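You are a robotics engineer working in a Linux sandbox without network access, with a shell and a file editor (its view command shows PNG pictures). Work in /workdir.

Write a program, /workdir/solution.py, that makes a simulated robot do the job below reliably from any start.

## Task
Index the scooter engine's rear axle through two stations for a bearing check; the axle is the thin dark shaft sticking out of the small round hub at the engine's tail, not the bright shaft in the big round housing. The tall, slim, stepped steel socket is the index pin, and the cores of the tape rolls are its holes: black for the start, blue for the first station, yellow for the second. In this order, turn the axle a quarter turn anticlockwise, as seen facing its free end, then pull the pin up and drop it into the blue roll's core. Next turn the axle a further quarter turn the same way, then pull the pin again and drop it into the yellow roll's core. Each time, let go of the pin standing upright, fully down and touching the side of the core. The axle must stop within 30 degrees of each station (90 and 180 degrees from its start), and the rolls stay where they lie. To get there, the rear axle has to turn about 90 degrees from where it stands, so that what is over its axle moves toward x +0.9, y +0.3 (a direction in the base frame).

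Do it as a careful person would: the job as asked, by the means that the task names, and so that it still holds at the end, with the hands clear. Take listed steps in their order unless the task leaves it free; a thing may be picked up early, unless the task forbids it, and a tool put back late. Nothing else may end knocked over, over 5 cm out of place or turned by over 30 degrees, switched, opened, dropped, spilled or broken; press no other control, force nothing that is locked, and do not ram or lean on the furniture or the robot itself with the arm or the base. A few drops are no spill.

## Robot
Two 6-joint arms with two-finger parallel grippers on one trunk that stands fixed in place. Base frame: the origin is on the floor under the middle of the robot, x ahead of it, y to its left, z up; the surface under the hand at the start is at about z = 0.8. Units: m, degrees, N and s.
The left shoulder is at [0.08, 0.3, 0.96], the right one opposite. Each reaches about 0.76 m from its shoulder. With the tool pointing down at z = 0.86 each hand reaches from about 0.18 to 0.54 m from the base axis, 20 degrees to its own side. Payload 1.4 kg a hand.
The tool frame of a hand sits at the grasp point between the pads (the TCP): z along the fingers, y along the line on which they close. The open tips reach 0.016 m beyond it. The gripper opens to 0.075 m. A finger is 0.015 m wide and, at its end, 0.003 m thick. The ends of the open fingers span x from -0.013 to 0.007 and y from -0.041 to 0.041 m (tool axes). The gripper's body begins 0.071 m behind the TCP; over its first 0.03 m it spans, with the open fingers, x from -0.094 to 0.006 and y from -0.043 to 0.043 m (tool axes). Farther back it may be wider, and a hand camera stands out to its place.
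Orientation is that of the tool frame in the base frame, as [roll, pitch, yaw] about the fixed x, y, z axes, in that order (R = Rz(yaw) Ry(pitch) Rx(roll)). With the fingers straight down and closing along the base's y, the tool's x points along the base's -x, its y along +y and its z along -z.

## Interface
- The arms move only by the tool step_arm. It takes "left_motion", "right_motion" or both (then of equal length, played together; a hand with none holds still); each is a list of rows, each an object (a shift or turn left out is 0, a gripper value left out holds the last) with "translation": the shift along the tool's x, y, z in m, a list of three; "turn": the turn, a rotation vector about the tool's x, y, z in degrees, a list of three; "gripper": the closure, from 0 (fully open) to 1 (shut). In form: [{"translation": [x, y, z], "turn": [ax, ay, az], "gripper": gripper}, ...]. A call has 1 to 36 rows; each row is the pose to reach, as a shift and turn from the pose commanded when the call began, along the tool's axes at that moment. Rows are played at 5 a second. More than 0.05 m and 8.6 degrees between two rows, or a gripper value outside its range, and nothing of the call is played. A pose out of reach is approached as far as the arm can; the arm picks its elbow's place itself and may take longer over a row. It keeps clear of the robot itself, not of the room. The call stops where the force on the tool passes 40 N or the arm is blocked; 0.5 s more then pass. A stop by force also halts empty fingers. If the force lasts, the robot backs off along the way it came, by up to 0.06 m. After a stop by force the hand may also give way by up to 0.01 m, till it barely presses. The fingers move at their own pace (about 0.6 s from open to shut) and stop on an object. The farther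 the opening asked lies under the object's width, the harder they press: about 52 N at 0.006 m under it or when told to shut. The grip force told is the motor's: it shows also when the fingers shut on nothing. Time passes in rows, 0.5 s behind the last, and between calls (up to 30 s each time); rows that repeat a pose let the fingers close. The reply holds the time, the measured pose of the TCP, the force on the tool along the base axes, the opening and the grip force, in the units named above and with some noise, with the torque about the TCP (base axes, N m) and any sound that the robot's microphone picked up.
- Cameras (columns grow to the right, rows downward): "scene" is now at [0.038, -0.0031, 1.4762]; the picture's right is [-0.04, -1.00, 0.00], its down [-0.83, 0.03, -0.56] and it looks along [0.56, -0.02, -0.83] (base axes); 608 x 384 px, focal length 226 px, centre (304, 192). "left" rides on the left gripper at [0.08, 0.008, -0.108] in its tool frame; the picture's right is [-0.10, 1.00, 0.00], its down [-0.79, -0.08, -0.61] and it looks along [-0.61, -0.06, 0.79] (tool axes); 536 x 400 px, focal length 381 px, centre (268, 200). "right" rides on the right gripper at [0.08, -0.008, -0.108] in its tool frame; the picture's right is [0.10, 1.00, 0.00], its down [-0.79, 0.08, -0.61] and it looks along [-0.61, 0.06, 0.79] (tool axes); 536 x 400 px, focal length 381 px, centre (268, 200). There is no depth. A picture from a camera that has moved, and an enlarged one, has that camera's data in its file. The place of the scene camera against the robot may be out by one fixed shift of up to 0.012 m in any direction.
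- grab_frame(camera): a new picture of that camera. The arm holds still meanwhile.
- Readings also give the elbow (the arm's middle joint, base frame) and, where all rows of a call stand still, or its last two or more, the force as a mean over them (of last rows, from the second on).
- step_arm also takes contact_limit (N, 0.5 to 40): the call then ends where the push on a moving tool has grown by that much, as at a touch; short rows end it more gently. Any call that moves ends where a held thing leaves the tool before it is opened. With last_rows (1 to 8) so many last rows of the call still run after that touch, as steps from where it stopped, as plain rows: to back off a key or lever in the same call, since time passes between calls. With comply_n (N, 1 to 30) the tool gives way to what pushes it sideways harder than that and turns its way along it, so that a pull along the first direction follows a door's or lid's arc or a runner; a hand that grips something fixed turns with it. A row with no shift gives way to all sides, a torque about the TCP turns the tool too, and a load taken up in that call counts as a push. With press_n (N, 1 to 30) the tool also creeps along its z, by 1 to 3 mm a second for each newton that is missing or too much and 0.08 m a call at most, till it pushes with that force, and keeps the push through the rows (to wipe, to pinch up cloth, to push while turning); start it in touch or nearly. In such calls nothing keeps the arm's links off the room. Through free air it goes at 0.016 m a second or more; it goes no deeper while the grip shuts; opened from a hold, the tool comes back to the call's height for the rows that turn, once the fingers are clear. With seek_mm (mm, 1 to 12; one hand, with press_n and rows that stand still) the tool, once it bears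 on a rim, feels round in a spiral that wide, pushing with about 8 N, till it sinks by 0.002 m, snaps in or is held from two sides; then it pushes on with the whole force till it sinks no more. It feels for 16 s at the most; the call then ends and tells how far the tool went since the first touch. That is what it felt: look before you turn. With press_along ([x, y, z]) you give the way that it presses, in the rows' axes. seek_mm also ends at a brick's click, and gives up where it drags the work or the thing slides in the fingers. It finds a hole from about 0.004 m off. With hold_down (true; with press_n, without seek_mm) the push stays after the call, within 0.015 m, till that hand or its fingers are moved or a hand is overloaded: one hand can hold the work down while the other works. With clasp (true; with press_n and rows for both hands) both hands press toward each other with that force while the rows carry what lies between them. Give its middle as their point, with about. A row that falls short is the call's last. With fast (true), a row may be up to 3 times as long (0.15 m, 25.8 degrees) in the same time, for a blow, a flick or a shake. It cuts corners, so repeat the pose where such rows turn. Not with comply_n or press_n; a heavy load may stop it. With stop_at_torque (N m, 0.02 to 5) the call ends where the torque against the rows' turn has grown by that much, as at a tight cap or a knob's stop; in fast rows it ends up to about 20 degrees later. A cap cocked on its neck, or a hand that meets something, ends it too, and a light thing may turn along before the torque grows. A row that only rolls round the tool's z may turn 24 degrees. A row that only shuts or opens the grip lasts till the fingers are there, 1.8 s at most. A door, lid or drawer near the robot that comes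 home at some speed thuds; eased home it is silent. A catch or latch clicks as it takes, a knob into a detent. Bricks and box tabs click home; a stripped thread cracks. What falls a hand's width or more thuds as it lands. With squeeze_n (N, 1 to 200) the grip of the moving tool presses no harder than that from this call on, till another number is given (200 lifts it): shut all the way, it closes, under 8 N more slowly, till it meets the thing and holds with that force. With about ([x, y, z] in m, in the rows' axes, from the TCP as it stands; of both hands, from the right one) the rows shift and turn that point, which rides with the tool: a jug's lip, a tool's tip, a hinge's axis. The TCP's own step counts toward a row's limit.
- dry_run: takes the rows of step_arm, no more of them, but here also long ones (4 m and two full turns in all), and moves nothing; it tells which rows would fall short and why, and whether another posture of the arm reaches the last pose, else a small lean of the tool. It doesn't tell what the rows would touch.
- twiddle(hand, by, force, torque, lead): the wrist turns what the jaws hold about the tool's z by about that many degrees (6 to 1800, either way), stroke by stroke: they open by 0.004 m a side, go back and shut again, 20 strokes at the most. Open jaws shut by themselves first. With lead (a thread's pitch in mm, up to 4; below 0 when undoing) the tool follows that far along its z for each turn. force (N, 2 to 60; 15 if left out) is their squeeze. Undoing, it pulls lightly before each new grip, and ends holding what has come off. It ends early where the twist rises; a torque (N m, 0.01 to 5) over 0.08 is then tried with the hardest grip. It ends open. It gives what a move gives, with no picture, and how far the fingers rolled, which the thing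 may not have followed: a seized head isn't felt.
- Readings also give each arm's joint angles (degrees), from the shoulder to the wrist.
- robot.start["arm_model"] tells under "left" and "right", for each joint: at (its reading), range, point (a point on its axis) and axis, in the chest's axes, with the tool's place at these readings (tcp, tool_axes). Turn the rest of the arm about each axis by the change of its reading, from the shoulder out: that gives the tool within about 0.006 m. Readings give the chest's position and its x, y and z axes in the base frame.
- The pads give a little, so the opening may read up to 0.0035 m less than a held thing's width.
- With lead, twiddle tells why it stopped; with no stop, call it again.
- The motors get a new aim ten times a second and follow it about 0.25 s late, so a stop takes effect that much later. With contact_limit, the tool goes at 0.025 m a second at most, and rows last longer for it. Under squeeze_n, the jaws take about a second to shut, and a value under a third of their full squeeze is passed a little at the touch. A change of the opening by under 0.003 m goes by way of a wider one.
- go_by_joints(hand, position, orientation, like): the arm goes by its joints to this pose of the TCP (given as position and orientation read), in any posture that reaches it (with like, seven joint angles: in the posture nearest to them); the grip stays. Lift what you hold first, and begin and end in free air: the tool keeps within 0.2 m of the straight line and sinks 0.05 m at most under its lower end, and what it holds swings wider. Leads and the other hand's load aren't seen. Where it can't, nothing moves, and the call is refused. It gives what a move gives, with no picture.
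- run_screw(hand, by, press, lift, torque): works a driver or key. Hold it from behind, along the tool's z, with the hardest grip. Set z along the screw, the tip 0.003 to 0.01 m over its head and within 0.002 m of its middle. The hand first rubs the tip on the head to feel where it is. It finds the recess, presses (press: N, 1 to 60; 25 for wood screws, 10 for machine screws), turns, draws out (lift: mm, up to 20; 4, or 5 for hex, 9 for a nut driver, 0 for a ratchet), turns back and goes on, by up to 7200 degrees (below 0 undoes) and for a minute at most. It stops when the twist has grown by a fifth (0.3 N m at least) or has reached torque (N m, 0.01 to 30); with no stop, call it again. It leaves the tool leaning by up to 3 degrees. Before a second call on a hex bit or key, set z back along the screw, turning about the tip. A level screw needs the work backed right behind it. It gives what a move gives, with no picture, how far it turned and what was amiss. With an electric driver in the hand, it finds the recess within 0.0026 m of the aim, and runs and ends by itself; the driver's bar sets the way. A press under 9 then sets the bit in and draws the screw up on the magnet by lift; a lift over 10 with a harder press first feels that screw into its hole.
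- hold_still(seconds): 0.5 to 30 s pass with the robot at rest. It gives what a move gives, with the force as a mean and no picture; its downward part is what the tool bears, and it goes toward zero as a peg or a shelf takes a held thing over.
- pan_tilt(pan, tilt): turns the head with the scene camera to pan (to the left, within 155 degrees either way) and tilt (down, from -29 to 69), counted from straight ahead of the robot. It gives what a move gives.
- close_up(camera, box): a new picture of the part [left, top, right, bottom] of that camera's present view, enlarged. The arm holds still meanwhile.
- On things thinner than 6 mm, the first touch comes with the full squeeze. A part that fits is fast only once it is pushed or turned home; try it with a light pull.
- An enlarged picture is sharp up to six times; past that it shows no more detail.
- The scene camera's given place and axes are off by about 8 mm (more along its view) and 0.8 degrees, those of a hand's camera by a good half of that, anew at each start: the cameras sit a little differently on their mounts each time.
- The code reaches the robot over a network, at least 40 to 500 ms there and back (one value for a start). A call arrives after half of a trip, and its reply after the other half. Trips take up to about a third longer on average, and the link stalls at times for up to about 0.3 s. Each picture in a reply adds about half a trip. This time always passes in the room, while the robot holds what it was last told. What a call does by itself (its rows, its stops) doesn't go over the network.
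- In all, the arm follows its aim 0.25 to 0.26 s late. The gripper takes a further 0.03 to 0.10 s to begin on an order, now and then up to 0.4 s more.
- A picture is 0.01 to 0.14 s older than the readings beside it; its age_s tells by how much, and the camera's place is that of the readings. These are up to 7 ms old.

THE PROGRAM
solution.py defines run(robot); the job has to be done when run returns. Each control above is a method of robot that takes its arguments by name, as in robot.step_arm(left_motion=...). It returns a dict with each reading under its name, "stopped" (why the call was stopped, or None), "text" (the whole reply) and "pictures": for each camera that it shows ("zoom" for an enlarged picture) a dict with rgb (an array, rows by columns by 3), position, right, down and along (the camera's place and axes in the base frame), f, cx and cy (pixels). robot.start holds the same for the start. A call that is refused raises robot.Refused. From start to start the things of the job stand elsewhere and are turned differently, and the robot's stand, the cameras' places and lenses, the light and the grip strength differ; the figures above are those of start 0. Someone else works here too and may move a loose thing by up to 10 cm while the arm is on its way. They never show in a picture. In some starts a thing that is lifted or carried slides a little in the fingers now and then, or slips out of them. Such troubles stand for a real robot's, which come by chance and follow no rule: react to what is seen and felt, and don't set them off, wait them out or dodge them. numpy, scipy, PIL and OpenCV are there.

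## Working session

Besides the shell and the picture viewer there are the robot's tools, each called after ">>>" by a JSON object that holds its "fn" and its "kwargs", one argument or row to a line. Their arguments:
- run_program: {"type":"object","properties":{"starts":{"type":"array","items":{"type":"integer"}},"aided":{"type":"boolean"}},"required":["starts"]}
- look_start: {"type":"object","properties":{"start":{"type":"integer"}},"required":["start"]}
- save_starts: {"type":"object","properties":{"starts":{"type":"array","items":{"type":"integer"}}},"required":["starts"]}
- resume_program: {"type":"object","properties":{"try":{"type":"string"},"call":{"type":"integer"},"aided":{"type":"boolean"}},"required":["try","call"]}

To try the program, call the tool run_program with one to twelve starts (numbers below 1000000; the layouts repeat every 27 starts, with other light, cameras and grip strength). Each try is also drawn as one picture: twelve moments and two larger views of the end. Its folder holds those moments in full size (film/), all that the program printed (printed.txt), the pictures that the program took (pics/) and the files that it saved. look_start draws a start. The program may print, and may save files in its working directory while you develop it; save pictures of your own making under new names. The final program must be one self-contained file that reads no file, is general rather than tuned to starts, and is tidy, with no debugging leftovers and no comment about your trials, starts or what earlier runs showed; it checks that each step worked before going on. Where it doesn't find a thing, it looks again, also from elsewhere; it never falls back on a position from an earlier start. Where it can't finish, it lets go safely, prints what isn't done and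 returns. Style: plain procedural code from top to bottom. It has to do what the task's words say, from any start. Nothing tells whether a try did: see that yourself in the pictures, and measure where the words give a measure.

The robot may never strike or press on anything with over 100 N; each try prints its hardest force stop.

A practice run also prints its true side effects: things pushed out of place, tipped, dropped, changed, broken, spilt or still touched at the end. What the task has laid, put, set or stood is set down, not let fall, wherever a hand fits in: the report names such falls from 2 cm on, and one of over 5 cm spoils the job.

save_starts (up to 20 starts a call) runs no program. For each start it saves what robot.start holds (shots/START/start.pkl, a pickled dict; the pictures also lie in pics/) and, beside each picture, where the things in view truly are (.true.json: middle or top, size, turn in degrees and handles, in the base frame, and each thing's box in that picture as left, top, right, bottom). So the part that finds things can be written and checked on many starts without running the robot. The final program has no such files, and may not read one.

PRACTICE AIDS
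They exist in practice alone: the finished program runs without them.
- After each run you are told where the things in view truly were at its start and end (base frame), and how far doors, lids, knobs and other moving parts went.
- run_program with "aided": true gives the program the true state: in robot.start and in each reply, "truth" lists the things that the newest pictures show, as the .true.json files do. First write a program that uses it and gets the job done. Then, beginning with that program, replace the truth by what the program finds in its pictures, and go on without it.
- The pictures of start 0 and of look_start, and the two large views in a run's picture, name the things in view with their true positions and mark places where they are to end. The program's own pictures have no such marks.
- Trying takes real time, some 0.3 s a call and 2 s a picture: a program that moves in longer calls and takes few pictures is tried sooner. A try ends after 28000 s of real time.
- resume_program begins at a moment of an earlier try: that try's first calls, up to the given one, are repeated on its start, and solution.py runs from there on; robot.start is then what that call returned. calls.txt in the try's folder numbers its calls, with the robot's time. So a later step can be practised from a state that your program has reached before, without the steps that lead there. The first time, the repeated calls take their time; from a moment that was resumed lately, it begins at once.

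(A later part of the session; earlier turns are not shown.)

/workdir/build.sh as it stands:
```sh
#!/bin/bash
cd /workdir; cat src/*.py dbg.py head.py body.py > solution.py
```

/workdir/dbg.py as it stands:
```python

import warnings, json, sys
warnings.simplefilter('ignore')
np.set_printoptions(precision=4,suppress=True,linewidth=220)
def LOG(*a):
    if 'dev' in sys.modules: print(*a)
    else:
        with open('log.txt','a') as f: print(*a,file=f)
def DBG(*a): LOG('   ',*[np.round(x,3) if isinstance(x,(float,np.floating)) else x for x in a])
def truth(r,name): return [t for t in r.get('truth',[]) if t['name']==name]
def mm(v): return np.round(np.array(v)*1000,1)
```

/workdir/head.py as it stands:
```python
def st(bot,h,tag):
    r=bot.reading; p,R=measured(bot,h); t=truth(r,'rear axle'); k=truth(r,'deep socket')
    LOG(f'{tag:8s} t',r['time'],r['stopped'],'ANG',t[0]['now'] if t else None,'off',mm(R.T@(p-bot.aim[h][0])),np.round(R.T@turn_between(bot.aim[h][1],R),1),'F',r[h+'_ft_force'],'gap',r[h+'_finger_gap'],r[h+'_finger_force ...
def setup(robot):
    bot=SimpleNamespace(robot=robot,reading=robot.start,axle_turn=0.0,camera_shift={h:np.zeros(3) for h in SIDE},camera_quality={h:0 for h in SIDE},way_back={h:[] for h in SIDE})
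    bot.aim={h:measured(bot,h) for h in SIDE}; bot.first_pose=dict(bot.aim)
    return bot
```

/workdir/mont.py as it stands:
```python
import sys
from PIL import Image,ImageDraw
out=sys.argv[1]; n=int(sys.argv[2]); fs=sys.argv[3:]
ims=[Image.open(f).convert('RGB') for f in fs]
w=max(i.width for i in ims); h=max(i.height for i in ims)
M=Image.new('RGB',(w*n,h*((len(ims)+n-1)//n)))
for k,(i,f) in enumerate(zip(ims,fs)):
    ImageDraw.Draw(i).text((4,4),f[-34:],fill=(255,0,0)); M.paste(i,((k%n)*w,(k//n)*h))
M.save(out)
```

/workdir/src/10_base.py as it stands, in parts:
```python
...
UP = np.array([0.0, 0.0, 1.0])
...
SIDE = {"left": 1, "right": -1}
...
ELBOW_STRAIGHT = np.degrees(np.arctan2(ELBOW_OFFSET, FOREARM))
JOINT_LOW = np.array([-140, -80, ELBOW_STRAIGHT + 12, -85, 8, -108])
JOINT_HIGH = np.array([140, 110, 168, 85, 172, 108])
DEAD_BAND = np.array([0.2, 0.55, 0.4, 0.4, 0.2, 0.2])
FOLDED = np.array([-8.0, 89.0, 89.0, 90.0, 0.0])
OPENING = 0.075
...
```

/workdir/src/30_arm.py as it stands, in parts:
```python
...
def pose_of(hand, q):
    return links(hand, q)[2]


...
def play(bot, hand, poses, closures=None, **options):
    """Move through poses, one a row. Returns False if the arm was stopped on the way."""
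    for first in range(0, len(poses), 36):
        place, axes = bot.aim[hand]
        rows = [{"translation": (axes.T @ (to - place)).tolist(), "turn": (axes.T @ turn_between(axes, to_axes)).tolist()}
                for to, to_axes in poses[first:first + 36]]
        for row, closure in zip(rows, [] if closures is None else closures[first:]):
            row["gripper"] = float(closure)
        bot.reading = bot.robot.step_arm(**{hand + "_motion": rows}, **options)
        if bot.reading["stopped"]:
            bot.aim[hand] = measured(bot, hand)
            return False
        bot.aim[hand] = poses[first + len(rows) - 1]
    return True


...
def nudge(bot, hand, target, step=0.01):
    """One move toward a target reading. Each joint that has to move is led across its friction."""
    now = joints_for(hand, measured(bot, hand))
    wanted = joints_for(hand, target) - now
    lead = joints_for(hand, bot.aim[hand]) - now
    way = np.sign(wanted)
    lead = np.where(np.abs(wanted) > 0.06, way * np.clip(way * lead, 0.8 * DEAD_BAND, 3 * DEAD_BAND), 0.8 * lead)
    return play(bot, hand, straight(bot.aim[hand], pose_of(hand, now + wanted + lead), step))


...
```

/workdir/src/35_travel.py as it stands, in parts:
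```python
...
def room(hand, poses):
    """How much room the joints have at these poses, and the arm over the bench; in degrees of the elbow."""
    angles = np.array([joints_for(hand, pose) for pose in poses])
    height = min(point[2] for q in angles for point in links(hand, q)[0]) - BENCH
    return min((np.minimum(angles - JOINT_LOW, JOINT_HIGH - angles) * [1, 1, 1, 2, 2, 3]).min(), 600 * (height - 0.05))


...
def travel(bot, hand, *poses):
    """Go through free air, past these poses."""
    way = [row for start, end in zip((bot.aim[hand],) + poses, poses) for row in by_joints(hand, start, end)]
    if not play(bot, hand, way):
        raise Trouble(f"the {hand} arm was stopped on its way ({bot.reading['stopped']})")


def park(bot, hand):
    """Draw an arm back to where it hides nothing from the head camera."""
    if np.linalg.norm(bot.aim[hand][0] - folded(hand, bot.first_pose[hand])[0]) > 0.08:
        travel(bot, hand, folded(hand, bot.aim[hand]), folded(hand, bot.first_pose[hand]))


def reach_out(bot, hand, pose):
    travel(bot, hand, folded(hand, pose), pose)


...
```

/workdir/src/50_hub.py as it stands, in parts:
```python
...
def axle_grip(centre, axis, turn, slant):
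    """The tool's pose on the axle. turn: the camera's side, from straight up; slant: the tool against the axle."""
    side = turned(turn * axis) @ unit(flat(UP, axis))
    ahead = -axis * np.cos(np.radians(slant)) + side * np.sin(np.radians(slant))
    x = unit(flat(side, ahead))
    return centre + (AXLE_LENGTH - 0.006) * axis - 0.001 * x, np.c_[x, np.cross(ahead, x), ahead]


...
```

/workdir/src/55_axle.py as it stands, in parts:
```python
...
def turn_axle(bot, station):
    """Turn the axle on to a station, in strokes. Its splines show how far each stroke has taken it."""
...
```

>>> {"fn": "run_program", "kwargs": {
  "starts": [7,13,1,2],
  "aided": true
}}

```text
start 7: the program crashed; ended at 12 s after 10 calls; force stops 0; side effects: none; picture: runs/011_start7/film.png
truly, at the start (base frame, m): rear axle middle [0.708, -0.137, 0.909], turned to 0.0 degrees (shut 0.0, open 360.0); deep socket middle [0.4, 0.2, 0.84], turned -90.0 degrees; insulating tape middle [0.362, 0.073, 0.809], turned 34.0 degrees; insulating tape middle [0.304, -0.049, 0.809], turned -174.0 degrees; lighter flint wheel middle [0.276, -0.487, 0.865], turned to -0.0 degrees (shut 0.0, open 360.0); lighter gas key middle [0.271, -0.489, 0.859], slid to -0.0 (shut 0.0, open 0.003); lighter middle [0.279, -0.487, 0.834], turned -165.0 degrees; engine spark plug middle [0.354, -0.346, 1.173], turned to 0.0 degrees (shut 0.0, open 360.0); centre stand middle [0.362, -0.306, 0.905], turned to -0.0 degrees (shut 85.0, open 0.0); insulating tape middle [0.4, 0.2, 0.809], turned -90.0 degrees; clear box lid middle [0.331, -0.653, 0.854], turned to 69.0 degrees (shut 0.0, open 170.0); ratchet middle [0.388, -0.572, 0.811], turned 129.0 degrees; clear plastic box middle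 [0.313, -0.67, 0.811], turned 132.0 degrees; crankshaft middle [0.464, -0.228, 1.063], turned to 0.0 degrees (shut 0.0, open 360.0); ratchet reversing lever middle [0.424, -0.63, 0.81], turned to 25.0 degrees (shut -25.0, open 25.0); grease brush middle [0.58, 0.29, 0.808], turned 2.0 degrees
truly, at the end (base frame, m): rear axle middle [0.708, -0.137, 0.909], turned to 0.0 degrees (shut 0.0, open 360.0); deep socket middle [0.4, 0.2, 0.84], turned -90.0 degrees; insulating tape middle [0.362, 0.073, 0.809], turned 34.0 degrees; insulating tape middle [0.304, -0.049, 0.809], turned -174.0 degrees; lighter flint wheel middle [0.276, -0.487, 0.865], turned to -0.0 degrees (shut 0.0, open 360.0); lighter gas key middle [0.271, -0.489, 0.859], slid to -0.0 (shut 0.0, open 0.003); lighter middle [0.279, -0.487, 0.834], turned -165.0 degrees; engine spark plug middle [0.354, -0.346, 1.173], turned to 0.0 degrees (shut 0.0, open 360.0); centre stand middle [0.362, -0.306, 0.905], turned to -0.0 degrees (shut 85.0, open 0.0); clear box lid middle [0.331, -0.653, 0.854], turned to 69.0 degrees (shut 0.0, open 170.0); insulating tape middle [0.4, 0.2, 0.809], turned -90.0 degrees; ratchet middle [0.388, -0.572, 0.811], turned 129.0 degrees; clear plastic box middle [0.313, -0.67, 0.811], turned 132.0 degrees; crankshaft middle [0.464, -0.228, 1.063], turned to 0.0 degrees (shut 0.0, open 360.0); ratchet reversing lever middle [0.424, -0.63, 0.81], turned to 25.0 degrees (shut -25.0, open 25.0); ratchet socket middle [0.447, -0.615, 0.811], turned to 0.0 degrees (shut 0.0, open 360.0)
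truly, parts that move: rear axle turns from 0 (shut) to 360 (open) degrees: 0 at the start, 0 to 0 on the way, 0 at the end; lighter flint wheel turns from 0 (shut) to 360 (open) degrees: -0 at the start, -0 to -0 on the way, -0 at the end; lighter gas key slides from 0 (shut) to 3 (open) mm: -0 at the start, -0 to -0 on the way, -0 at the end; engine spark plug turns from 0 (shut) to 360 (open) degrees: 0 at the start, 0 to 0 on the way, 0 at the end; centre stand turns from 85 (shut) to 0 (open) degrees: -0 at the start, -0 to -0 on the way, -0 at the end; clear box lid turns from 0 (shut) to 170 (open) degrees: 69 at the start, 69 to 69 on the way, 69 at the end; crankshaft turns from 0 (shut) to 360 (open) degrees: 0 at the start, 0 to 0 on the way, 0 at the end; ratchet reversing lever turns from -25 (shut) to 25 (open) degrees: 25 at the start, 25 to 25 on the way, 25 at the end
Traceback (most recent call last):
  File "solution.py", line 722, in run
    turn_axle(bot,90)
    ~~~~~~~~~^^^^^^^^
  File "solution.py", line 674, in turn_axle
    hub = see_hub(bot, hand, hub, 0.05)
  File "solution.py", line 617, in see_hub
    raise Trouble("the hand did not find the axle")
<run_path>.Trouble: the hand did not find the axle

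start 13: the program crashed; ended at 13 s after 9 calls; force stops 0; side effects: none; picture: runs/011_start13/film.png
truly, at the start (base frame, m): rear axle middle [0.708, -0.137, 0.909], turned to 0.0 degrees (shut 0.0, open 360.0); deep socket middle [0.4, 0.2, 0.84], turned -90.0 degrees; insulating tape middle [0.425, 0.047, 0.809], turned -84.0 degrees; insulating tape middle [0.346, -0.043, 0.809], turned -8.0 degrees; lighter flint wheel middle [0.276, -0.487, 0.865], turned to -0.0 degrees (shut 0.0, open 360.0); lighter gas key middle [0.271, -0.489, 0.859], slid to -0.0 (shut 0.0, open 0.003); lighter middle [0.279, -0.487, 0.834], turned -165.0 degrees; engine spark plug middle [0.354, -0.346, 1.173], turned to 0.0 degrees (shut 0.0, open 360.0); centre stand middle [0.362, -0.306, 0.905], turned to -0.0 degrees (shut 85.0, open 0.0); crankcase bolt middle [0.406, -0.283, 1.082], turned -161.0 degrees; insulating tape middle [0.4, 0.2, 0.809], turned -90.0 degrees; clear box lid middle [0.331, -0.653, 0.854], turned to 69.0 degrees (shut 0.0, open 170.0); ratchet middle [0.388, -0.572, 0.811], turned 129.0 degrees; crankcase bolt middle [0.452, -0.257, 1.145], turned -161.0 degrees; clear plastic box middle [0.313, -0.67, 0.811], turned 132.0 degrees; crankshaft middle [0.464, -0.228, 1.063], turned to 0.0 degrees (shut 0.0, open 360.0)
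truly, at the end (base frame, m): rear axle middle [0.708, -0.137, 0.909], turned to 0.0 degrees (shut 0.0, open 360.0); deep socket middle [0.4, 0.2, 0.84], turned -90.0 degrees; insulating tape middle [0.425, 0.047, 0.809], turned -84.0 degrees; insulating tape middle [0.346, -0.043, 0.809], turned -8.0 degrees; lighter flint wheel middle [0.276, -0.487, 0.865], turned to -0.0 degrees (shut 0.0, open 360.0); lighter gas key middle [0.271, -0.489, 0.859], slid to -0.0 (shut 0.0, open 0.003); lighter middle [0.279, -0.487, 0.834], turned -165.0 degrees; engine spark plug middle [0.354, -0.346, 1.173], turned to 0.0 degrees (shut 0.0, open 360.0); centre stand middle [0.362, -0.306, 0.905], turned to -0.0 degrees (shut 85.0, open 0.0); crankcase bolt middle [0.406, -0.283, 1.082], turned -161.0 degrees; insulating tape middle [0.4, 0.2, 0.809], turned -90.0 degrees; clear box lid middle [0.331, -0.653, 0.854], turned to 69.0 degrees (shut 0.0, open 170.0); ratchet middle [0.388, -0.572, 0.811], turned 129.0 degrees; crankcase bolt middle [0.452, -0.257, 1.145], turned -161.0 degrees; clear plastic box middle [0.313, -0.67, 0.811], turned 132.0 degrees; crankshaft middle [0.464, -0.228, 1.063], turned to 0.0 degrees (shut 0.0, open 360.0)
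truly, parts that move: rear axle turns from 0 (shut) to 360 (open) degrees: 0 at the start, 0 to 0 on the way, 0 at the end; lighter flint wheel turns from 0 (shut) to 360 (open) degrees: -0 at the start, -0 to -0 on the way, -0 at the end; lighter gas key slides from 0 (shut) to 3 (open) mm: -0 at the start, -0 to -0 on the way, -0 at the end; engine spark plug turns from 0 (shut) to 360 (open) degrees: 0 at the start, 0 to 0 on the way, 0 at the end; centre stand turns from 85 (shut) to 0 (open) degrees: -0 at the start, -0 to -0 on the way, -0 at the end; clear box lid turns from 0 (shut) to 170 (open) degrees: 69 at the start, 69 to 69 on the way, 69 at the end; crankshaft turns from 0 (shut) to 360 (open) degrees: 0 at the start, 0 to 0 on the way, 0 at the end
Traceback (most recent call last):
  File "solution.py", line 722, in run
    turn_axle(bot,90)
    ~~~~~~~~~^^^^^^^^
  File "solution.py", line 674, in turn_axle
    hub = see_hub(bot, hand, hub, 0.05)
  File "solution.py", line 617, in see_hub
    raise Trouble("the hand did not find the axle")
<run_path>.Trouble: the hand did not find the axle

start 1: the program crashed; ended at 16 s after 10 calls; force stops 0; side effects: none; picture: runs/011_start1/film.png
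truly, at the start (base frame, m): rear axle middle [0.708, -0.087, 0.909], turned to 0.0 degrees (shut 0.0, open 360.0); deep socket middle [0.4, 0.25, 0.84], turned -90.0 degrees; insulating tape middle [0.344, 0.126, 0.809], turned -45.0 degrees; insulating tape middle [0.356, 0.014, 0.809], turned 30.0 degrees; lighter flint wheel middle [0.276, -0.437, 0.865], turned to -0.0 degrees (shut 0.0, open 360.0); lighter gas key middle [0.271, -0.439, 0.859], slid to -0.0 (shut 0.0, open 0.003); lighter middle [0.279, -0.437, 0.834], turned -165.0 degrees; clear box lid middle [0.331, -0.603, 0.854], turned to 69.0 degrees (shut 0.0, open 170.0); engine spark plug middle [0.354, -0.296, 1.173], turned to 0.0 degrees (shut 0.0, open 360.0); insulating tape middle [0.4, 0.25, 0.809], turned -90.0 degrees; centre stand middle [0.362, -0.256, 0.905], turned to -0.0 degrees (shut 85.0, open 0.0); ratchet middle [0.388, -0.522, 0.811], turned 129.0 degrees; clear plastic box middle [0.313, -0.62, 0.811], turned 132.0 degrees; crankcase bolt middle [0.406, -0.233, 1.082], turned -161.0 degrees; ratchet socket middle [0.447, -0.565, 0.811], turned to 0.0 degrees (shut 0.0, open 360.0); grease brush middle [0.58, 0.34, 0.808], turned 2.0 degrees
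truly, at the end (base frame, m): rear axle middle [0.708, -0.087, 0.909], turned to 0.0 degrees (shut 0.0, open 360.0); deep socket middle [0.4, 0.25, 0.84], turned -90.0 degrees; insulating tape middle [0.344, 0.126, 0.809], turned -45.0 degrees; insulating tape middle [0.356, 0.014, 0.809], turned 30.0 degrees; lighter flint wheel middle [0.276, -0.437, 0.865], turned to -0.0 degrees (shut 0.0, open 360.0); lighter gas key middle [0.271, -0.439, 0.859], slid to -0.0 (shut 0.0, open 0.003); lighter middle [0.279, -0.437, 0.834], turned -165.0 degrees; clear box lid middle [0.331, -0.603, 0.854], turned to 69.0 degrees (shut 0.0, open 170.0); engine spark plug middle [0.354, -0.296, 1.173], turned to 0.0 degrees (shut 0.0, open 360.0); centre stand middle [0.362, -0.256, 0.905], turned to -0.0 degrees (shut 85.0, open 0.0); ratchet middle [0.388, -0.522, 0.811], turned 129.0 degrees; insulating tape middle [0.4, 0.25, 0.809], turned -90.0 degrees; clear plastic box middle [0.313, -0.62, 0.811], turned 132.0 degrees; ratchet socket middle [0.447, -0.565, 0.811], turned to 0.0 degrees (shut 0.0, open 360.0); driver chuck middle [0.464, -0.733, 0.982], turned to -0.0 degrees (shut 0.0, open 360.0); crankshaft middle [0.464, -0.178, 1.063], turned to 0.0 degrees (shut 0.0, open 360.0)
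truly, parts that move: rear axle turns from 0 (shut) to 360 (open) degrees: 0 at the start, 0 to 0 on the way, 0 at the end; lighter flint wheel turns from 0 (shut) to 360 (open) degrees: -0 at the start, -0 to -0 on the way, -0 at the end; lighter gas key slides from 0 (shut) to 3 (open) mm: -0 at the start, -0 to -0 on the way, -0 at the end; clear box lid turns from 0 (shut) to 170 (open) degrees: 69 at the start, 69 to 69 on the way, 69 at the end; engine spark plug turns from 0 (shut) to 360 (open) degrees: 0 at the start, 0 to 0 on the way, 0 at the end; centre stand turns from 85 (shut) to 0 (open) degrees: -0 at the start, -0 to -0 on the way, -0 at the end; ratchet socket turns from 0 (shut) to 360 (open) degrees: 0 at the start, 0 to 0 on the way, 0 at the end; driver chuck turns from 0 (shut) to 360 (open) degrees: -0 at the start, -0 to -0 on the way, -0 at the end
Traceback (most recent call last):
  File "solution.py", line 722, in run
    turn_axle(bot,90)
    ~~~~~~~~~^^^^^^^^
  File "solution.py", line 674, in turn_axle
    hub = see_hub(bot, hand, hub, 0.05)
  File "solution.py", line 617, in see_hub
    raise Trouble("the hand did not find the axle")
<run_path>.Trouble: the hand did not find the axle

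start 2: the program crashed; ended at 67 s after 70 calls; force stops 0; side effects: none; picture: runs/011_start2/film.png
truly, at the start (base frame, m): rear axle middle [0.758, -0.187, 0.909], turned to 0.0 degrees (shut 0.0, open 360.0); deep socket middle [0.45, 0.15, 0.84], turned -90.0 degrees; insulating tape middle [0.378, 0.02, 0.809], turned -2.0 degrees; insulating tape middle [0.361, -0.092, 0.809], turned 110.0 degrees; centre stand middle [0.412, -0.356, 0.905], turned to -0.0 degrees (shut 85.0, open 0.0); insulating tape middle [0.45, 0.15, 0.809], turned -90.0 degrees; long string of old sealant middle [0.504, -0.353, 0.802]; short string of old sealant middle [0.511, -0.348, 0.802]; grey hose middle [0.584, -0.108, 0.844]; water pump pliers middle [0.631, -0.334, 0.809], turned -90.0 degrees; grease brush middle [0.63, 0.24, 0.808], turned 2.0 degrees; gearbox cover middle [0.597, 0.439, 0.807], turned -86.0 degrees; pliers handle middle [0.628, -0.318, 0.81], turned to -0.0 degrees (shut -3.0, open 28.0); piston middle [0.67, 0.29, 0.823], turned -70.0 degrees; crankcase bolt middle [0.502, -0.307, 1.145], turned -161.0 degrees; scooter engine middle [0.631, -0.376, 1.034], turned -161.0 degrees
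truly, at the end (base frame, m): rear axle middle [0.758, -0.187, 0.909], turned to 31.2 degrees (shut 0.0, open 360.0); deep socket middle [0.45, 0.15, 0.84], turned -90.0 degrees; insulating tape middle [0.378, 0.02, 0.809], turned -2.0 degrees; insulating tape middle [0.361, -0.092, 0.809], turned 110.0 degrees; grey hose middle [0.584, -0.108, 0.844]; wooden block under the engine's tail middle [0.828, -0.353, 0.826], turned -161.0 degrees; pliers handle middle [0.628, -0.318, 0.81], turned to -0.0 degrees (shut -3.0, open 28.0); brake cable middle [0.973, -0.148, 0.865]; water pump pliers middle [0.631, -0.334, 0.809], turned -90.0 degrees; scooter engine middle [0.631, -0.376, 1.034], turned -161.0 degrees; spacer collar middle [0.727, -0.412, 0.806], turned -90.0 degrees; crankcase bolt middle [0.555, -0.291, 1.102], turned -161.0 degrees; crankshaft middle [0.514, -0.278, 1.063], turned to 0.0 degrees (shut 0.0, open 360.0); insulating tape middle [0.45, 0.15, 0.809], turned -90.0 degrees; crankcase bolt middle [0.539, -0.296, 1.154], turned -161.0 degrees; crankcase bolt middle [0.502, -0.307, 1.145], turned -161.0 degrees
truly, parts that move: rear axle turns from 0 (shut) to 360 (open) degrees: 0 at the start, 0 to 31.2 on the way, 31.2 at the end; centre stand turns from 85 (shut) to 0 (open) degrees: -0 at the start, -0 to -0 on the way, -0 at the end; pliers handle turns from -3 (shut) to 28 (open) degrees: -0 at the start, -0 to -0 on the way, -0 at the end; engine spark plug turns from 0 (shut) to 360 (open) degrees: 0 at the start, 0 to 0 on the way, 0 at the end; crankshaft turns from 0 (shut) to 360 (open) degrees: 0 at the start, 0 to 0 on the way, 0 at the end
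Traceback (most recent call last):
  File "solution.py", line 722, in run
    turn_axle(bot,90)
    ~~~~~~~~~^^^^^^^^
  File "solution.py", line 681, in turn_axle
    hub = line_up(bot, hand, hub, first, slant)
  File "solution.py", line 633, in line_up
    raise Trouble("the fingers did not get round the axle")
<run_path>.Trouble: the fingers did not get round the axle
```

```bash
cd /workdir && for s in 7 13 1 2; do echo "== $s"; cat runs/011_start$s/log.txt | cut -c1-200; done; python mont.py my/a.png 3 $(for s in 7 13 1; do ls runs/011_start$s/pics/00[1-9]_left.png | head -1; done) $(ls runs/011_start2/pics/*right.png | sed -n '2p;4p;$p')
```

```text
== 7
    spot hub [ 0.69  -0.14   0.909] 0.712 0.408 4
    plan left 85 20 [ 689.1 -139.9  909. ] [-0.3162  0.9487  0.    ]
    calib left None [ 3.7  0.5 -1.6] 0.974
    hub 0.111 0.2 0.331
    hub 0.113 0.196 0.356
    hub 0.107 0.162 0.331
== 13
    spot hub [ 0.72  -0.165  0.909] 0.667 0.373 4
    plan left 70 15 [ 719.2 -163.8  909. ] [-0.3162  0.9487  0.    ]
    calib left None [-0.1  2.7 -2.4] 0.974
    hub 0.105 0.158 0.406
    hub 0.132 0.179 0.372
    hub 0.126 0.167 0.363
== 1
    spot hub [ 0.71  -0.085  0.909] 0.747 0.406 4
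    plan left 90 20 [709.1 -84.4 909. ] [-0.3162  0.9487  0.    ]
    calib left None [-1.4 -0.2 -6.7] 0.987
    hub 0.121 0.167 0.179
    hub 0.116 0.233 0.444
    hub 0.114 0.15 0.163
== 2
    spot hub [ 0.79  -0.215  0.909] 0.629 0.267 5
    plan right 85 40 [ 796.1 -217.   909. ] [-0.3977  0.9175  0.    ]
    calib right None [ 3.3 -1.7 -4.3] 1.0
    hub 0.639 0.638 0.832
    hub 0.715 0.708 0.899
    hub 0.61 0.658 0.89
    line [-0.5  3.4 -3.4] [-0.4  0.3  0.3] [ 18.  72.  64. -48. 139.  95.]
    hub 0.655 0.658 0.891
    line [-1.2  4.6 -2.8] [-0.2 -0.2  0.1] [ 18.  72.  64. -47. 139.  95.]
    hub 0.653 0.633 0.887
    line [-2.7  1.3 -2. ] [ 0.1  0.4 -0.1] [ 18.  72.  64. -48. 138.  94.]
    hub 0.657 0.621 0.891
    line [-2.7  0.8 -2.2] [ 0.1  0.5 -0.1] [ 18.  72.  64. -48. 139.  95.]
    hub 0.67 0.617 0.883
    line [-1.3  1.6 -2.6] [0.4 0.3 0.4] [ 18.  72.  64. -48. 139.  95.]
closed   t 38.8 None ANG 0.1 off [3.1 0.5 4.7] [-0.2 -0.1  0.2] F [0.1, -0.5, 1.6] gap 0.0156 58.3 [0.45, 0.15, 0.84] 0 [[0.378, 0.02], [0.361, -0.092], [0.45, 0.15]]
turned   t 42.4 None ANG 30.2 off [1.7 0.1 2.1] [-0.  -1.7  0.5] F [-6.9, -0.3, 1.2] gap 0.0154 58.1 [0.45, 0.15, 0.84] 0 [[0.378, 0.02], [0.361, -0.092], [0.45, 0.15]]
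    hub 0.548 0.529 0.912
open     t 45.1 None ANG 31.2 off [2.4 1.3 3.2] [-0.2 -0.6  0.4] F [-0.9, -0.6, 1.8] gap 0.0745 0.1 [0.45, 0.15, 0.84] 0 [[0.378, 0.02], [0.361, -0.092], [0.45, 0.15]]
    stroke 29.571 0.84 0.224 0.228 28.731
    hub 0.674 0.646 0.893
    line [-0.7  6.7 -5.8] [-0.5  0.3  1.3] [ 18.  74.  62. -47. 140.  95.]
    hub 0.674 0.65 0.871
    line [-0.8  2.7 -2.6] [0.  0.4 0.2] [ 18.  73.  64. -49. 139.  94.]
    hub 0.671 0.662 0.872
    line [-1.8  3.8 -1.9] [-0.1  0.3 -0.1] [ 19.  73.  64. -48. 138.  95.]
    hub 0.669 0.646 0.892
    line [-1.1  6.7 -2.2] [-0.  -0.5  0.1] [ 19.  73.  64. -47. 139.  95.]
    hub 0.677 0.625 0.884
    line [ 0.   5.8 -2.5] [ 0.2 -0.3  0.4] [ 18.  72.  64. -48. 139.  95.]
```

View /workdir/my/a.png

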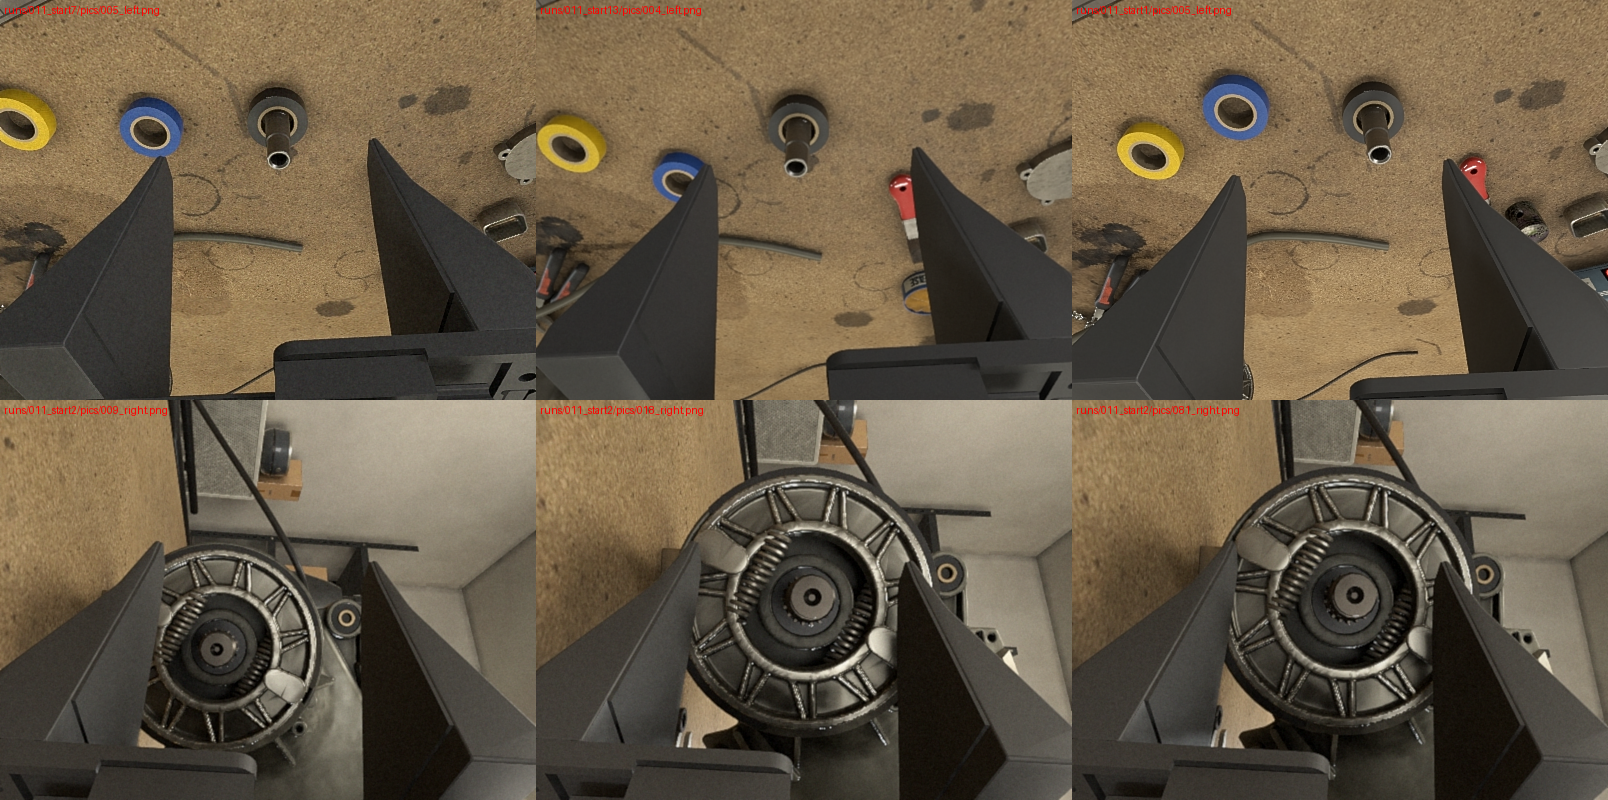

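```bash
cd /workdir && cut -c1-260 runs/011_start7/calls.txt; sed -n 8,24p runs/011_start2/calls.txt | cut -c1-330; cat runs/011_start7/pics/005_left.json
```

```text
1 1.3 s pan_tilt
2 1.3 s grab_frame
3 1.9 s close_up
4 3.5 s step_arm
5 3.6 s grab_frame
6 5.3 s step_arm
7 5.4 s grab_frame
8 8.2 s step_arm
9 8.3 s grab_frame
10 12.4 s step_arm
8 15.2 s step_arm
9 16.1 s step_arm
10 16.2 s grab_frame
11 17.9 s step_arm
12 18.7 s step_arm
13 19.6 s step_arm
14 20.4 s step_arm
15 20.5 s grab_frame
16 21.5 s step_arm
17 22.4 s step_arm
18 23.2 s step_arm
19 24.1 s step_arm
20 24.2 s grab_frame
21 25.2 s step_arm
22 26.1 s step_arm
23 26.9 s step_arm
24 27.8 s step_arm
{"position": [0.196, 0.269, 1.1557], "right": [0.3758, 0.9267, 0.0014], "down": [0.6653, -0.2708, 0.6958], "along": [0.6452, -0.2607, -0.7182], "f": 381.3, "cx": 268.0, "cy": 200.0, "age_s": 0.043}
```

```bash
cd /workdir && cat > body.py <<'E'
def run(robot):
    bot=setup(robot); h='left'
    c=np.array([0.6891,-0.1399,0.909]); a=np.array([-0.3162,0.9487,0])
    p,R=axle_grip(c,a,85,20); goal=(p+0.08*a+0.025*UP,R)
    reach_out(bot,h,goal); print(bot.reading['text'])
E
./build.sh
```

```text
(no output)
```

>>> {"fn": "run_program", "kwargs": {
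  "starts": [7]
}}

```text
start 7: the program ran to its end; ended at 1 s after 1 calls; force stops 0; side effects: none; picture: runs/012_start7/film.png
truly, at the start (base frame, m): rear axle middle [0.708, -0.137, 0.909], turned to 0.0 degrees (shut 0.0, open 360.0); deep socket middle [0.4, 0.2, 0.84], turned -90.0 degrees; insulating tape middle [0.362, 0.073, 0.809], turned 34.0 degrees; insulating tape middle [0.304, -0.049, 0.809], turned -174.0 degrees; lighter flint wheel middle [0.276, -0.487, 0.865], turned to -0.0 degrees (shut 0.0, open 360.0); lighter gas key middle [0.271, -0.489, 0.859], slid to -0.0 (shut 0.0, open 0.003); lighter middle [0.279, -0.487, 0.834], turned -165.0 degrees; engine spark plug middle [0.354, -0.346, 1.173], turned to 0.0 degrees (shut 0.0, open 360.0); centre stand middle [0.362, -0.306, 0.905], turned to -0.0 degrees (shut 85.0, open 0.0); insulating tape middle [0.4, 0.2, 0.809], turned -90.0 degrees; clear box lid middle [0.331, -0.653, 0.854], turned to 69.0 degrees (shut 0.0, open 170.0); ratchet middle [0.388, -0.572, 0.811], turned 129.0 degrees; clear plastic box middle [0.313, -0.67, 0.811], turned 132.0 degrees; crankshaft middle [0.464, -0.228, 1.063], turned to 0.0 degrees (shut 0.0, open 360.0); ratchet reversing lever middle [0.424, -0.63, 0.81], turned to 25.0 degrees (shut -25.0, open 25.0); grease brush middle [0.58, 0.29, 0.808], turned 2.0 degrees
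truly, at the end (base frame, m): rear axle middle [0.708, -0.137, 0.909], turned to 0.0 degrees (shut 0.0, open 360.0); deep socket middle [0.4, 0.2, 0.84], turned -90.0 degrees; insulating tape middle [0.362, 0.073, 0.809], turned 34.0 degrees; insulating tape middle [0.304, -0.049, 0.809], turned -174.0 degrees; lighter flint wheel middle [0.276, -0.487, 0.865], turned to -0.0 degrees (shut 0.0, open 360.0); lighter gas key middle [0.271, -0.489, 0.859], slid to -0.0 (shut 0.0, open 0.003); lighter middle [0.279, -0.487, 0.834], turned -165.0 degrees; engine spark plug middle [0.354, -0.346, 1.173], turned to 0.0 degrees (shut 0.0, open 360.0); centre stand middle [0.362, -0.306, 0.905], turned to -0.0 degrees (shut 85.0, open 0.0); insulating tape middle [0.4, 0.2, 0.809], turned -90.0 degrees; clear box lid middle [0.331, -0.653, 0.854], turned to 69.0 degrees (shut 0.0, open 170.0); ratchet middle [0.388, -0.572, 0.811], turned 129.0 degrees; clear plastic box middle [0.313, -0.67, 0.811], turned 132.0 degrees; crankshaft middle [0.464, -0.228, 1.063], turned to 0.0 degrees (shut 0.0, open 360.0); ratchet reversing lever middle [0.424, -0.63, 0.81], turned to 25.0 degrees (shut -25.0, open 25.0); scooter engine middle [0.581, -0.326, 1.034], turned -161.0 degrees
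truly, parts that move: rear axle turns from 0 (shut) to 360 (open) degrees: 0 at the start, 0 to 0 on the way, 0 at the end; lighter flint wheel turns from 0 (shut) to 360 (open) degrees: -0 at the start, -0 to -0 on the way, -0 at the end; lighter gas key slides from 0 (shut) to 3 (open) mm: -0 at the start, -0 to -0 on the way, -0 at the end; engine spark plug turns from 0 (shut) to 360 (open) degrees: 0 at the start, 0 to 0 on the way, 0 at the end; centre stand turns from 85 (shut) to 0 (open) degrees: -0 at the start, -0 to -0 on the way, -0 at the end; clear box lid turns from 0 (shut) to 170 (open) degrees: 69 at the start, 69 to 69 on the way, 69 at the end; crankshaft turns from 0 (shut) to 360 (open) degrees: 0 at the start, 0 to 0 on the way, 0 at the end; ratchet reversing lever turns from -25 (shut) to 25 (open) degrees: 25 at the start, 25 to 25 on the way, 25 at the end
time: 1.4
left_position: [0.2802, 0.2342, 1.0565]
left_orientation: [-179.6, 6.2, 163.4]
left_ft_force: [3.3, -0.2, 3.5]
left_wrist_torque: [0.03, 0.03, 0.01]
left_finger_gap: 0.075
left_finger_force: 0.0
left_joint angles: [16.3, -2.7, 0.0, 88.8, 87.7, 89.5, -0.3]
left_elbow: [0.0669, 0.298, 1.2239]
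left hand out of reach, approached as far as the arm can: row 4 (row 4: joint 4 at its end (1 is at the shoulder); short by 0.025 m and 6.0 degrees)
right_position: [0.2385, -0.4621, 1.0342]
right_orientation: [-179.7, 0.2, -179.9]
right_ft_force: [1.4, 0.1, 0.7]
right_wrist_torque: [0.0, -0.02, -0.01]
right_finger_gap: 0.075
right_finger_force: 0.0
right_joint angles: [-36.0, 1.4, 0.0, 90.7, 87.5, 90.2, -36.1]
right_elbow: [0.082, -0.3161, 1.224]
left joints allow a turn about the tool's z of: [100.0, -100.0]
chest position: [0.0001, -0.0001, 0.9601]
chest axes: [[1.0, 0.0, 0.0], [0.0, 1.0, 0.0], [0.0, 0.0, 1.0]]
head pan, tilt: [-17.7, 46.7]
```

```bash
cd /workdir && python - <<'E'
s=open('src/10_base.py').read()
s=s.replace("FOLDED = np.array([-8.0, 89.0, 89.0, 90.0, 0.0])","FOLDED = np.array([-8.0, 95.0, 80.0, 90.0, 0.0])")
s=s.replace("JOINT_LOW = np.array([-140, -80, ELBOW_STRAIGHT + 12, -85, 8, -108])\nJOINT_HIGH = np.array([140, 110, 168, 85, 172, 108])","JOINT_LOW = np.array([-145, -85, ELBOW_STRAIGHT + 6, -86, 5, -115])\nJOINT_HIGH = np.array([145, 115, 172, 86, 175, 115])")
open('src/10_base.py','w').write(s)
s=open('src/30_arm.py').read()
s=s.replace('''        if bot.reading["stopped"]:
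            bot.aim''','''        if bot.reading["stopped"] or "out of reach" in bot.reading["text"]:
            LOG('STOP', bot.reading["stopped"], [l for l in bot.reading["text"].split("\\n") if 'reach' in l])
            bot.aim''').replace("Returns False if the arm was stopped on the way.","Returns False if the arm was stopped or fell short.")
s=s.replace("pose_of(hand, now + wanted + lead), step))","pose_of(hand, np.clip(now + wanted + lead, JOINT_LOW, JOINT_HIGH)), step))")
open('src/30_arm.py','w').write(s)
s=open('src/35_travel.py').read()
s=s.replace('''was stopped on its way ({bot.reading['stopped']})")''','''was stopped on its way")''').replace("600 * (height - 0.05)","700 * (height - 0.045)")
open('src/35_travel.py','w').write(s)
E
cat > body.py <<'E'
def run(robot):
    bot=setup(robot)
    try:
        for h in SIDE: park(bot,h)
        turn_axle(bot,90)
    except Trouble as e: print(e)
    print(bot.axle_turn)
E
./build.sh;  python t11.py | sed 's/np.float64//g' | grep  '^[0-9]'
```

```text
0 [ 0.758 -0.287  0.909] right 90 40 margin 44.8 [(0.675), (0.107)] [(0.193), (0.193)]
1 [ 0.708 -0.087  0.909] left 85 15 margin 37.3 [(0.499), (-0.2)] [(0.02), (0.03)]
2 [ 0.758 -0.187  0.909] right 85 40 margin 30.6 [(0.578), (0.087)] [(0.192), (0.193)]
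4 [ 0.758 -0.387  0.909] right 95 40 margin 45.1 [(0.766), (0.201)] [(0.194), (0.194)]
5 [ 0.708 -0.237  0.909] right 95 40 margin 53.4 [(0.609), (0.117)] [(0.193), (0.194)]
7 [ 0.708 -0.137  0.909] left 80 20 margin 21.1 [(0.542), (-0.154)] [(0.02), (0.031)]
9 [ 0.708 -0.187  0.909] right 95 40 margin 47.8 [(0.564), (0.074)] [(0.194), (0.194)]
```

>>> {"fn": "run_program", "kwargs": {
  "starts": [7,13,2],
  "aided": true
}}

```text
start 7: the program ran to its end; ended at 69 s after 62 calls; force stops 0; side effects: none; picture: runs/013_start7/film.png
truly, at the start (base frame, m): rear axle middle [0.708, -0.137, 0.909], turned to 0.0 degrees (shut 0.0, open 360.0); deep socket middle [0.4, 0.2, 0.84], turned -90.0 degrees; insulating tape middle [0.362, 0.073, 0.809], turned 34.0 degrees; insulating tape middle [0.304, -0.049, 0.809], turned -174.0 degrees; lighter flint wheel middle [0.276, -0.487, 0.865], turned to -0.0 degrees (shut 0.0, open 360.0); lighter gas key middle [0.271, -0.489, 0.859], slid to -0.0 (shut 0.0, open 0.003); lighter middle [0.279, -0.487, 0.834], turned -165.0 degrees; engine spark plug middle [0.354, -0.346, 1.173], turned to 0.0 degrees (shut 0.0, open 360.0); centre stand middle [0.362, -0.306, 0.905], turned to -0.0 degrees (shut 85.0, open 0.0); insulating tape middle [0.4, 0.2, 0.809], turned -90.0 degrees; clear box lid middle [0.331, -0.653, 0.854], turned to 69.0 degrees (shut 0.0, open 170.0); ratchet middle [0.388, -0.572, 0.811], turned 129.0 degrees; clear plastic box middle [0.313, -0.67, 0.811], turned 132.0 degrees; crankshaft middle [0.464, -0.228, 1.063], turned to 0.0 degrees (shut 0.0, open 360.0); ratchet reversing lever middle [0.424, -0.63, 0.81], turned to 25.0 degrees (shut -25.0, open 25.0);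 grease brush middle [0.58, 0.29, 0.808], turned 2.0 degrees
truly, at the end (base frame, m): rear axle middle [0.708, -0.137, 0.909], turned to 83.5 degrees (shut 0.0, open 360.0); deep socket middle [0.4, 0.2, 0.84], turned -90.0 degrees; insulating tape middle [0.362, 0.073, 0.809], turned 34.0 degrees; insulating tape middle [0.304, -0.049, 0.809], turned -174.0 degrees; lighter flint wheel middle [0.276, -0.487, 0.865], turned to -0.0 degrees (shut 0.0, open 360.0); lighter gas key middle [0.271, -0.489, 0.859], slid to -0.0 (shut 0.0, open 0.003); lighter middle [0.279, -0.487, 0.834], turned -165.0 degrees; engine spark plug middle [0.354, -0.346, 1.173], turned to 0.0 degrees (shut 0.0, open 360.0); centre stand middle [0.362, -0.306, 0.905], turned to -0.0 degrees (shut 85.0, open 0.0); clear box lid middle [0.331, -0.653, 0.854], turned to 69.0 degrees (shut 0.0, open 170.0); insulating tape middle [0.4, 0.2, 0.809], turned -90.0 degrees; ratchet middle [0.388, -0.572, 0.811], turned 129.0 degrees; clear plastic box middle [0.313, -0.67, 0.811], turned 132.0 degrees; crankshaft middle [0.464, -0.228, 1.063], turned to 0.0 degrees (shut 0.0, open 360.0); ratchet reversing lever middle [0.424, -0.63, 0.81], turned to 25.0 degrees (shut -25.0, open 25.0); crankcase bolt middle [0.485, -0.282, 1.182], turned -160.0 degrees
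truly, parts that move: rear axle turns from 0 (shut) to 360 (open) degrees: 0 at the start, 0 to 83.9 on the way, 83.5 at the end; lighter flint wheel turns from 0 (shut) to 360 (open) degrees: -0 at the start, -0 to -0 on the way, -0 at the end; lighter gas key slides from 0 (shut) to 3 (open) mm: -0 at the start, -0 to -0 on the way, -0 at the end; engine spark plug turns from 0 (shut) to 360 (open) degrees: 0 at the start, 0 to 0 on the way, 0 at the end; centre stand turns from 85 (shut) to 0 (open) degrees: -0 at the start, -0 to -0 on the way, -0 at the end; clear box lid turns from 0 (shut) to 170 (open) degrees: 69 at the start, 69 to 69 on the way, 69 at the end; crankshaft turns from 0 (shut) to 360 (open) degrees: 0 at the start, 0 to 0 on the way, 0 at the end; ratchet reversing lever turns from -25 (shut) to 25 (open) degrees: 25 at the start, 25 to 25 on the way, 25 at the end
84.10853264829781

start 13: the program ran to its end; ended at 38 s after 31 calls; force stops 0; side effects: none; picture: runs/013_start13/film.png
truly, at the start (base frame, m): rear axle middle [0.708, -0.137, 0.909], turned to 0.0 degrees (shut 0.0, open 360.0); deep socket middle [0.4, 0.2, 0.84], turned -90.0 degrees; insulating tape middle [0.425, 0.047, 0.809], turned -84.0 degrees; insulating tape middle [0.346, -0.043, 0.809], turned -8.0 degrees; lighter flint wheel middle [0.276, -0.487, 0.865], turned to -0.0 degrees (shut 0.0, open 360.0); lighter gas key middle [0.271, -0.489, 0.859], slid to -0.0 (shut 0.0, open 0.003); lighter middle [0.279, -0.487, 0.834], turned -165.0 degrees; engine spark plug middle [0.354, -0.346, 1.173], turned to 0.0 degrees (shut 0.0, open 360.0); centre stand middle [0.362, -0.306, 0.905], turned to -0.0 degrees (shut 85.0, open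 0.0); crankcase bolt middle [0.406, -0.283, 1.082], turned -161.0 degrees; insulating tape middle [0.4, 0.2, 0.809], turned -90.0 degrees; clear box lid middle [0.331, -0.653, 0.854], turned to 69.0 degrees (shut 0.0, open 170.0); ratchet middle [0.388, -0.572, 0.811], turned 129.0 degrees; crankcase bolt middle [0.452, -0.257, 1.145], turned -161.0 degrees; clear plastic box middle [0.313, -0.67, 0.811], turned 132.0 degrees; crankshaft middle [0.464, -0.228, 1.063], turned to 0.0 degrees (shut 0.0, open 360.0)
truly, at the end (base frame, m): rear axle middle [0.708, -0.137, 0.909], turned to 0.0 degrees (shut 0.0, open 360.0); insulating tape middle [0.425, 0.047, 0.809], turned -84.0 degrees; insulating tape middle [0.346, -0.043, 0.809], turned -8.0 degrees; lighter flint wheel middle [0.276, -0.487, 0.865], turned to -0.0 degrees (shut 0.0, open 360.0); lighter gas key middle [0.271, -0.489, 0.859], slid to -0.0 (shut 0.0, open 0.003); grey hose middle [0.534, -0.058, 0.844]; lighter middle [0.279, -0.487, 0.834], turned -165.0 degrees; engine spark plug middle [0.354, -0.346, 1.173], turned to 0.0 degrees (shut 0.0, open 360.0); pliers handle middle [0.578, -0.268, 0.81], turned to -0.0 degrees (shut -3.0, open 28.0); wooden block under the engine's tail middle [0.778, -0.303, 0.826], turned -161.0 degrees; brake cable middle [0.923, -0.098, 0.865]; water pump pliers middle [0.581, -0.284, 0.809], turned -90.0 degrees; centre stand middle [0.362, -0.306, 0.905], turned to -0.0 degrees (shut 85.0, open 0.0); crankcase bolt middle [0.406, -0.283, 1.082], turned -161.0 degrees; scooter engine middle [0.581, -0.326, 1.034], turned -161.0 degrees; spacer collar middle [0.677, -0.362, 0.806], turned -90.0 degrees
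truly, parts that move: rear axle turns from 0 (shut) to 360 (open) degrees: 0 at the start, 0 to 0 on the way, 0 at the end; lighter flint wheel turns from 0 (shut) to 360 (open) degrees: -0 at the start, -0 to -0 on the way, -0 at the end; lighter gas key slides from 0 (shut) to 3 (open) mm: -0 at the start, -0 to -0 on the way, -0 at the end; engine spark plug turns from 0 (shut) to 360 (open) degrees: 0 at the start, 0 to 0 on the way, 0 at the end; centre stand turns from 85 (shut) to 0 (open) degrees: -0 at the start, -0 to -0 on the way, -0 at the end; clear box lid turns from 0 (shut) to 170 (open) degrees: 69 at the start, 69 to 69 on the way, 69 at the end; crankshaft turns from 0 (shut) to 360 (open) degrees: 0 at the start, 0 to 0 on the way, 0 at the end; pliers handle turns from -3 (shut) to 28 (open) degrees: -0 at the start, -0 to -0 on the way, -0 at the end
the fingers did not get round the axle
0.0

start 2: the program ran to its end; ended at 92 s after 84 calls; force stops 0; side effects: none; picture: runs/013_start2/film.png
truly, at the start (base frame, m): rear axle middle [0.758, -0.187, 0.909], turned to 0.0 degrees (shut 0.0, open 360.0); deep socket middle [0.45, 0.15, 0.84], turned -90.0 degrees; insulating tape middle [0.378, 0.02, 0.809], turned -2.0 degrees; insulating tape middle [0.361, -0.092, 0.809], turned 110.0 degrees; centre stand middle [0.412, -0.356, 0.905], turned to -0.0 degrees (shut 85.0, open 0.0); insulating tape middle [0.45, 0.15, 0.809], turned -90.0 degrees; long string of old sealant middle [0.504, -0.353, 0.802]; short string of old sealant middle [0.511, -0.348, 0.802]; grey hose middle [0.584, -0.108, 0.844]; water pump pliers middle [0.631, -0.334, 0.809], turned -90.0 degrees; grease brush middle [0.63, 0.24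, 0.808], turned 2.0 degrees; gearbox cover middle [0.597, 0.439, 0.807], turned -86.0 degrees; pliers handle middle [0.628, -0.318, 0.81], turned to -0.0 degrees (shut -3.0, open 28.0); piston middle [0.67, 0.29, 0.823], turned -70.0 degrees; crankcase bolt middle [0.502, -0.307, 1.145], turned -161.0 degrees; scooter engine middle [0.631, -0.376, 1.034], turned -161.0 degrees
truly, at the end (base frame, m): rear axle middle [0.758, -0.187, 0.909], turned to 90.3 degrees (shut 0.0, open 360.0); deep socket middle [0.45, 0.15, 0.84], turned -90.0 degrees; insulating tape middle [0.378, 0.02, 0.809], turned -2.0 degrees; insulating tape middle [0.361, -0.092, 0.809], turned 110.0 degrees; centre stand middle [0.412, -0.356, 0.905], turned to -0.0 degrees (shut 85.0, open 0.0); crankshaft middle [0.514, -0.278, 1.063], turned to 0.0 degrees (shut 0.0, open 360.0); insulating tape middle [0.45, 0.15, 0.809], turned -90.0 degrees; long string of old sealant middle [0.504, -0.353, 0.802]; short string of old sealant middle [0.511, -0.348, 0.802]; scooter engine middle [0.631, -0.376, 1.034], turned -161.0 degrees; grey hose middle [0.584, -0.108, 0.844]; water pump pliers middle [0.631, -0.334, 0.809], turned -90.0 degrees; grease brush middle [0.63, 0.24, 0.808], turned 2.0 degrees; gearbox cover middle [0.597, 0.439, 0.807], turned -86.0 degrees; pliers handle middle [0.628, -0.318, 0.81], turned to -0.0 degrees (shut -3.0, open 28.0); piston middle [0.67, 0.29, 0.823], turned -70.0 degrees
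truly, parts that move: rear axle turns from 0 (shut) to 360 (open) degrees: 0 at the start, 0 to 90.5 on the way, 90.3 at the end; centre stand turns from 85 (shut) to 0 (open) degrees: -0 at the start, -0 to -0 on the way, -0 at the end; pliers handle turns from -3 (shut) to 28 (open) degrees: -0 at the start, -0 to -0 on the way, -0 at the end; engine spark plug turns from 0 (shut) to 360 (open) degrees: 0 at the start, 0 to 0 on the way, 0 at the end; crankshaft turns from 0 (shut) to 360 (open) degrees: 0 at the start, 0 to 0 on the way, 0 at the end; ultrasonic cleaner start button slides from 0 (shut) to 3 (open) mm: -0 at the start, -0 to -0 on the way, -0 at the end
87.43321449517845
```

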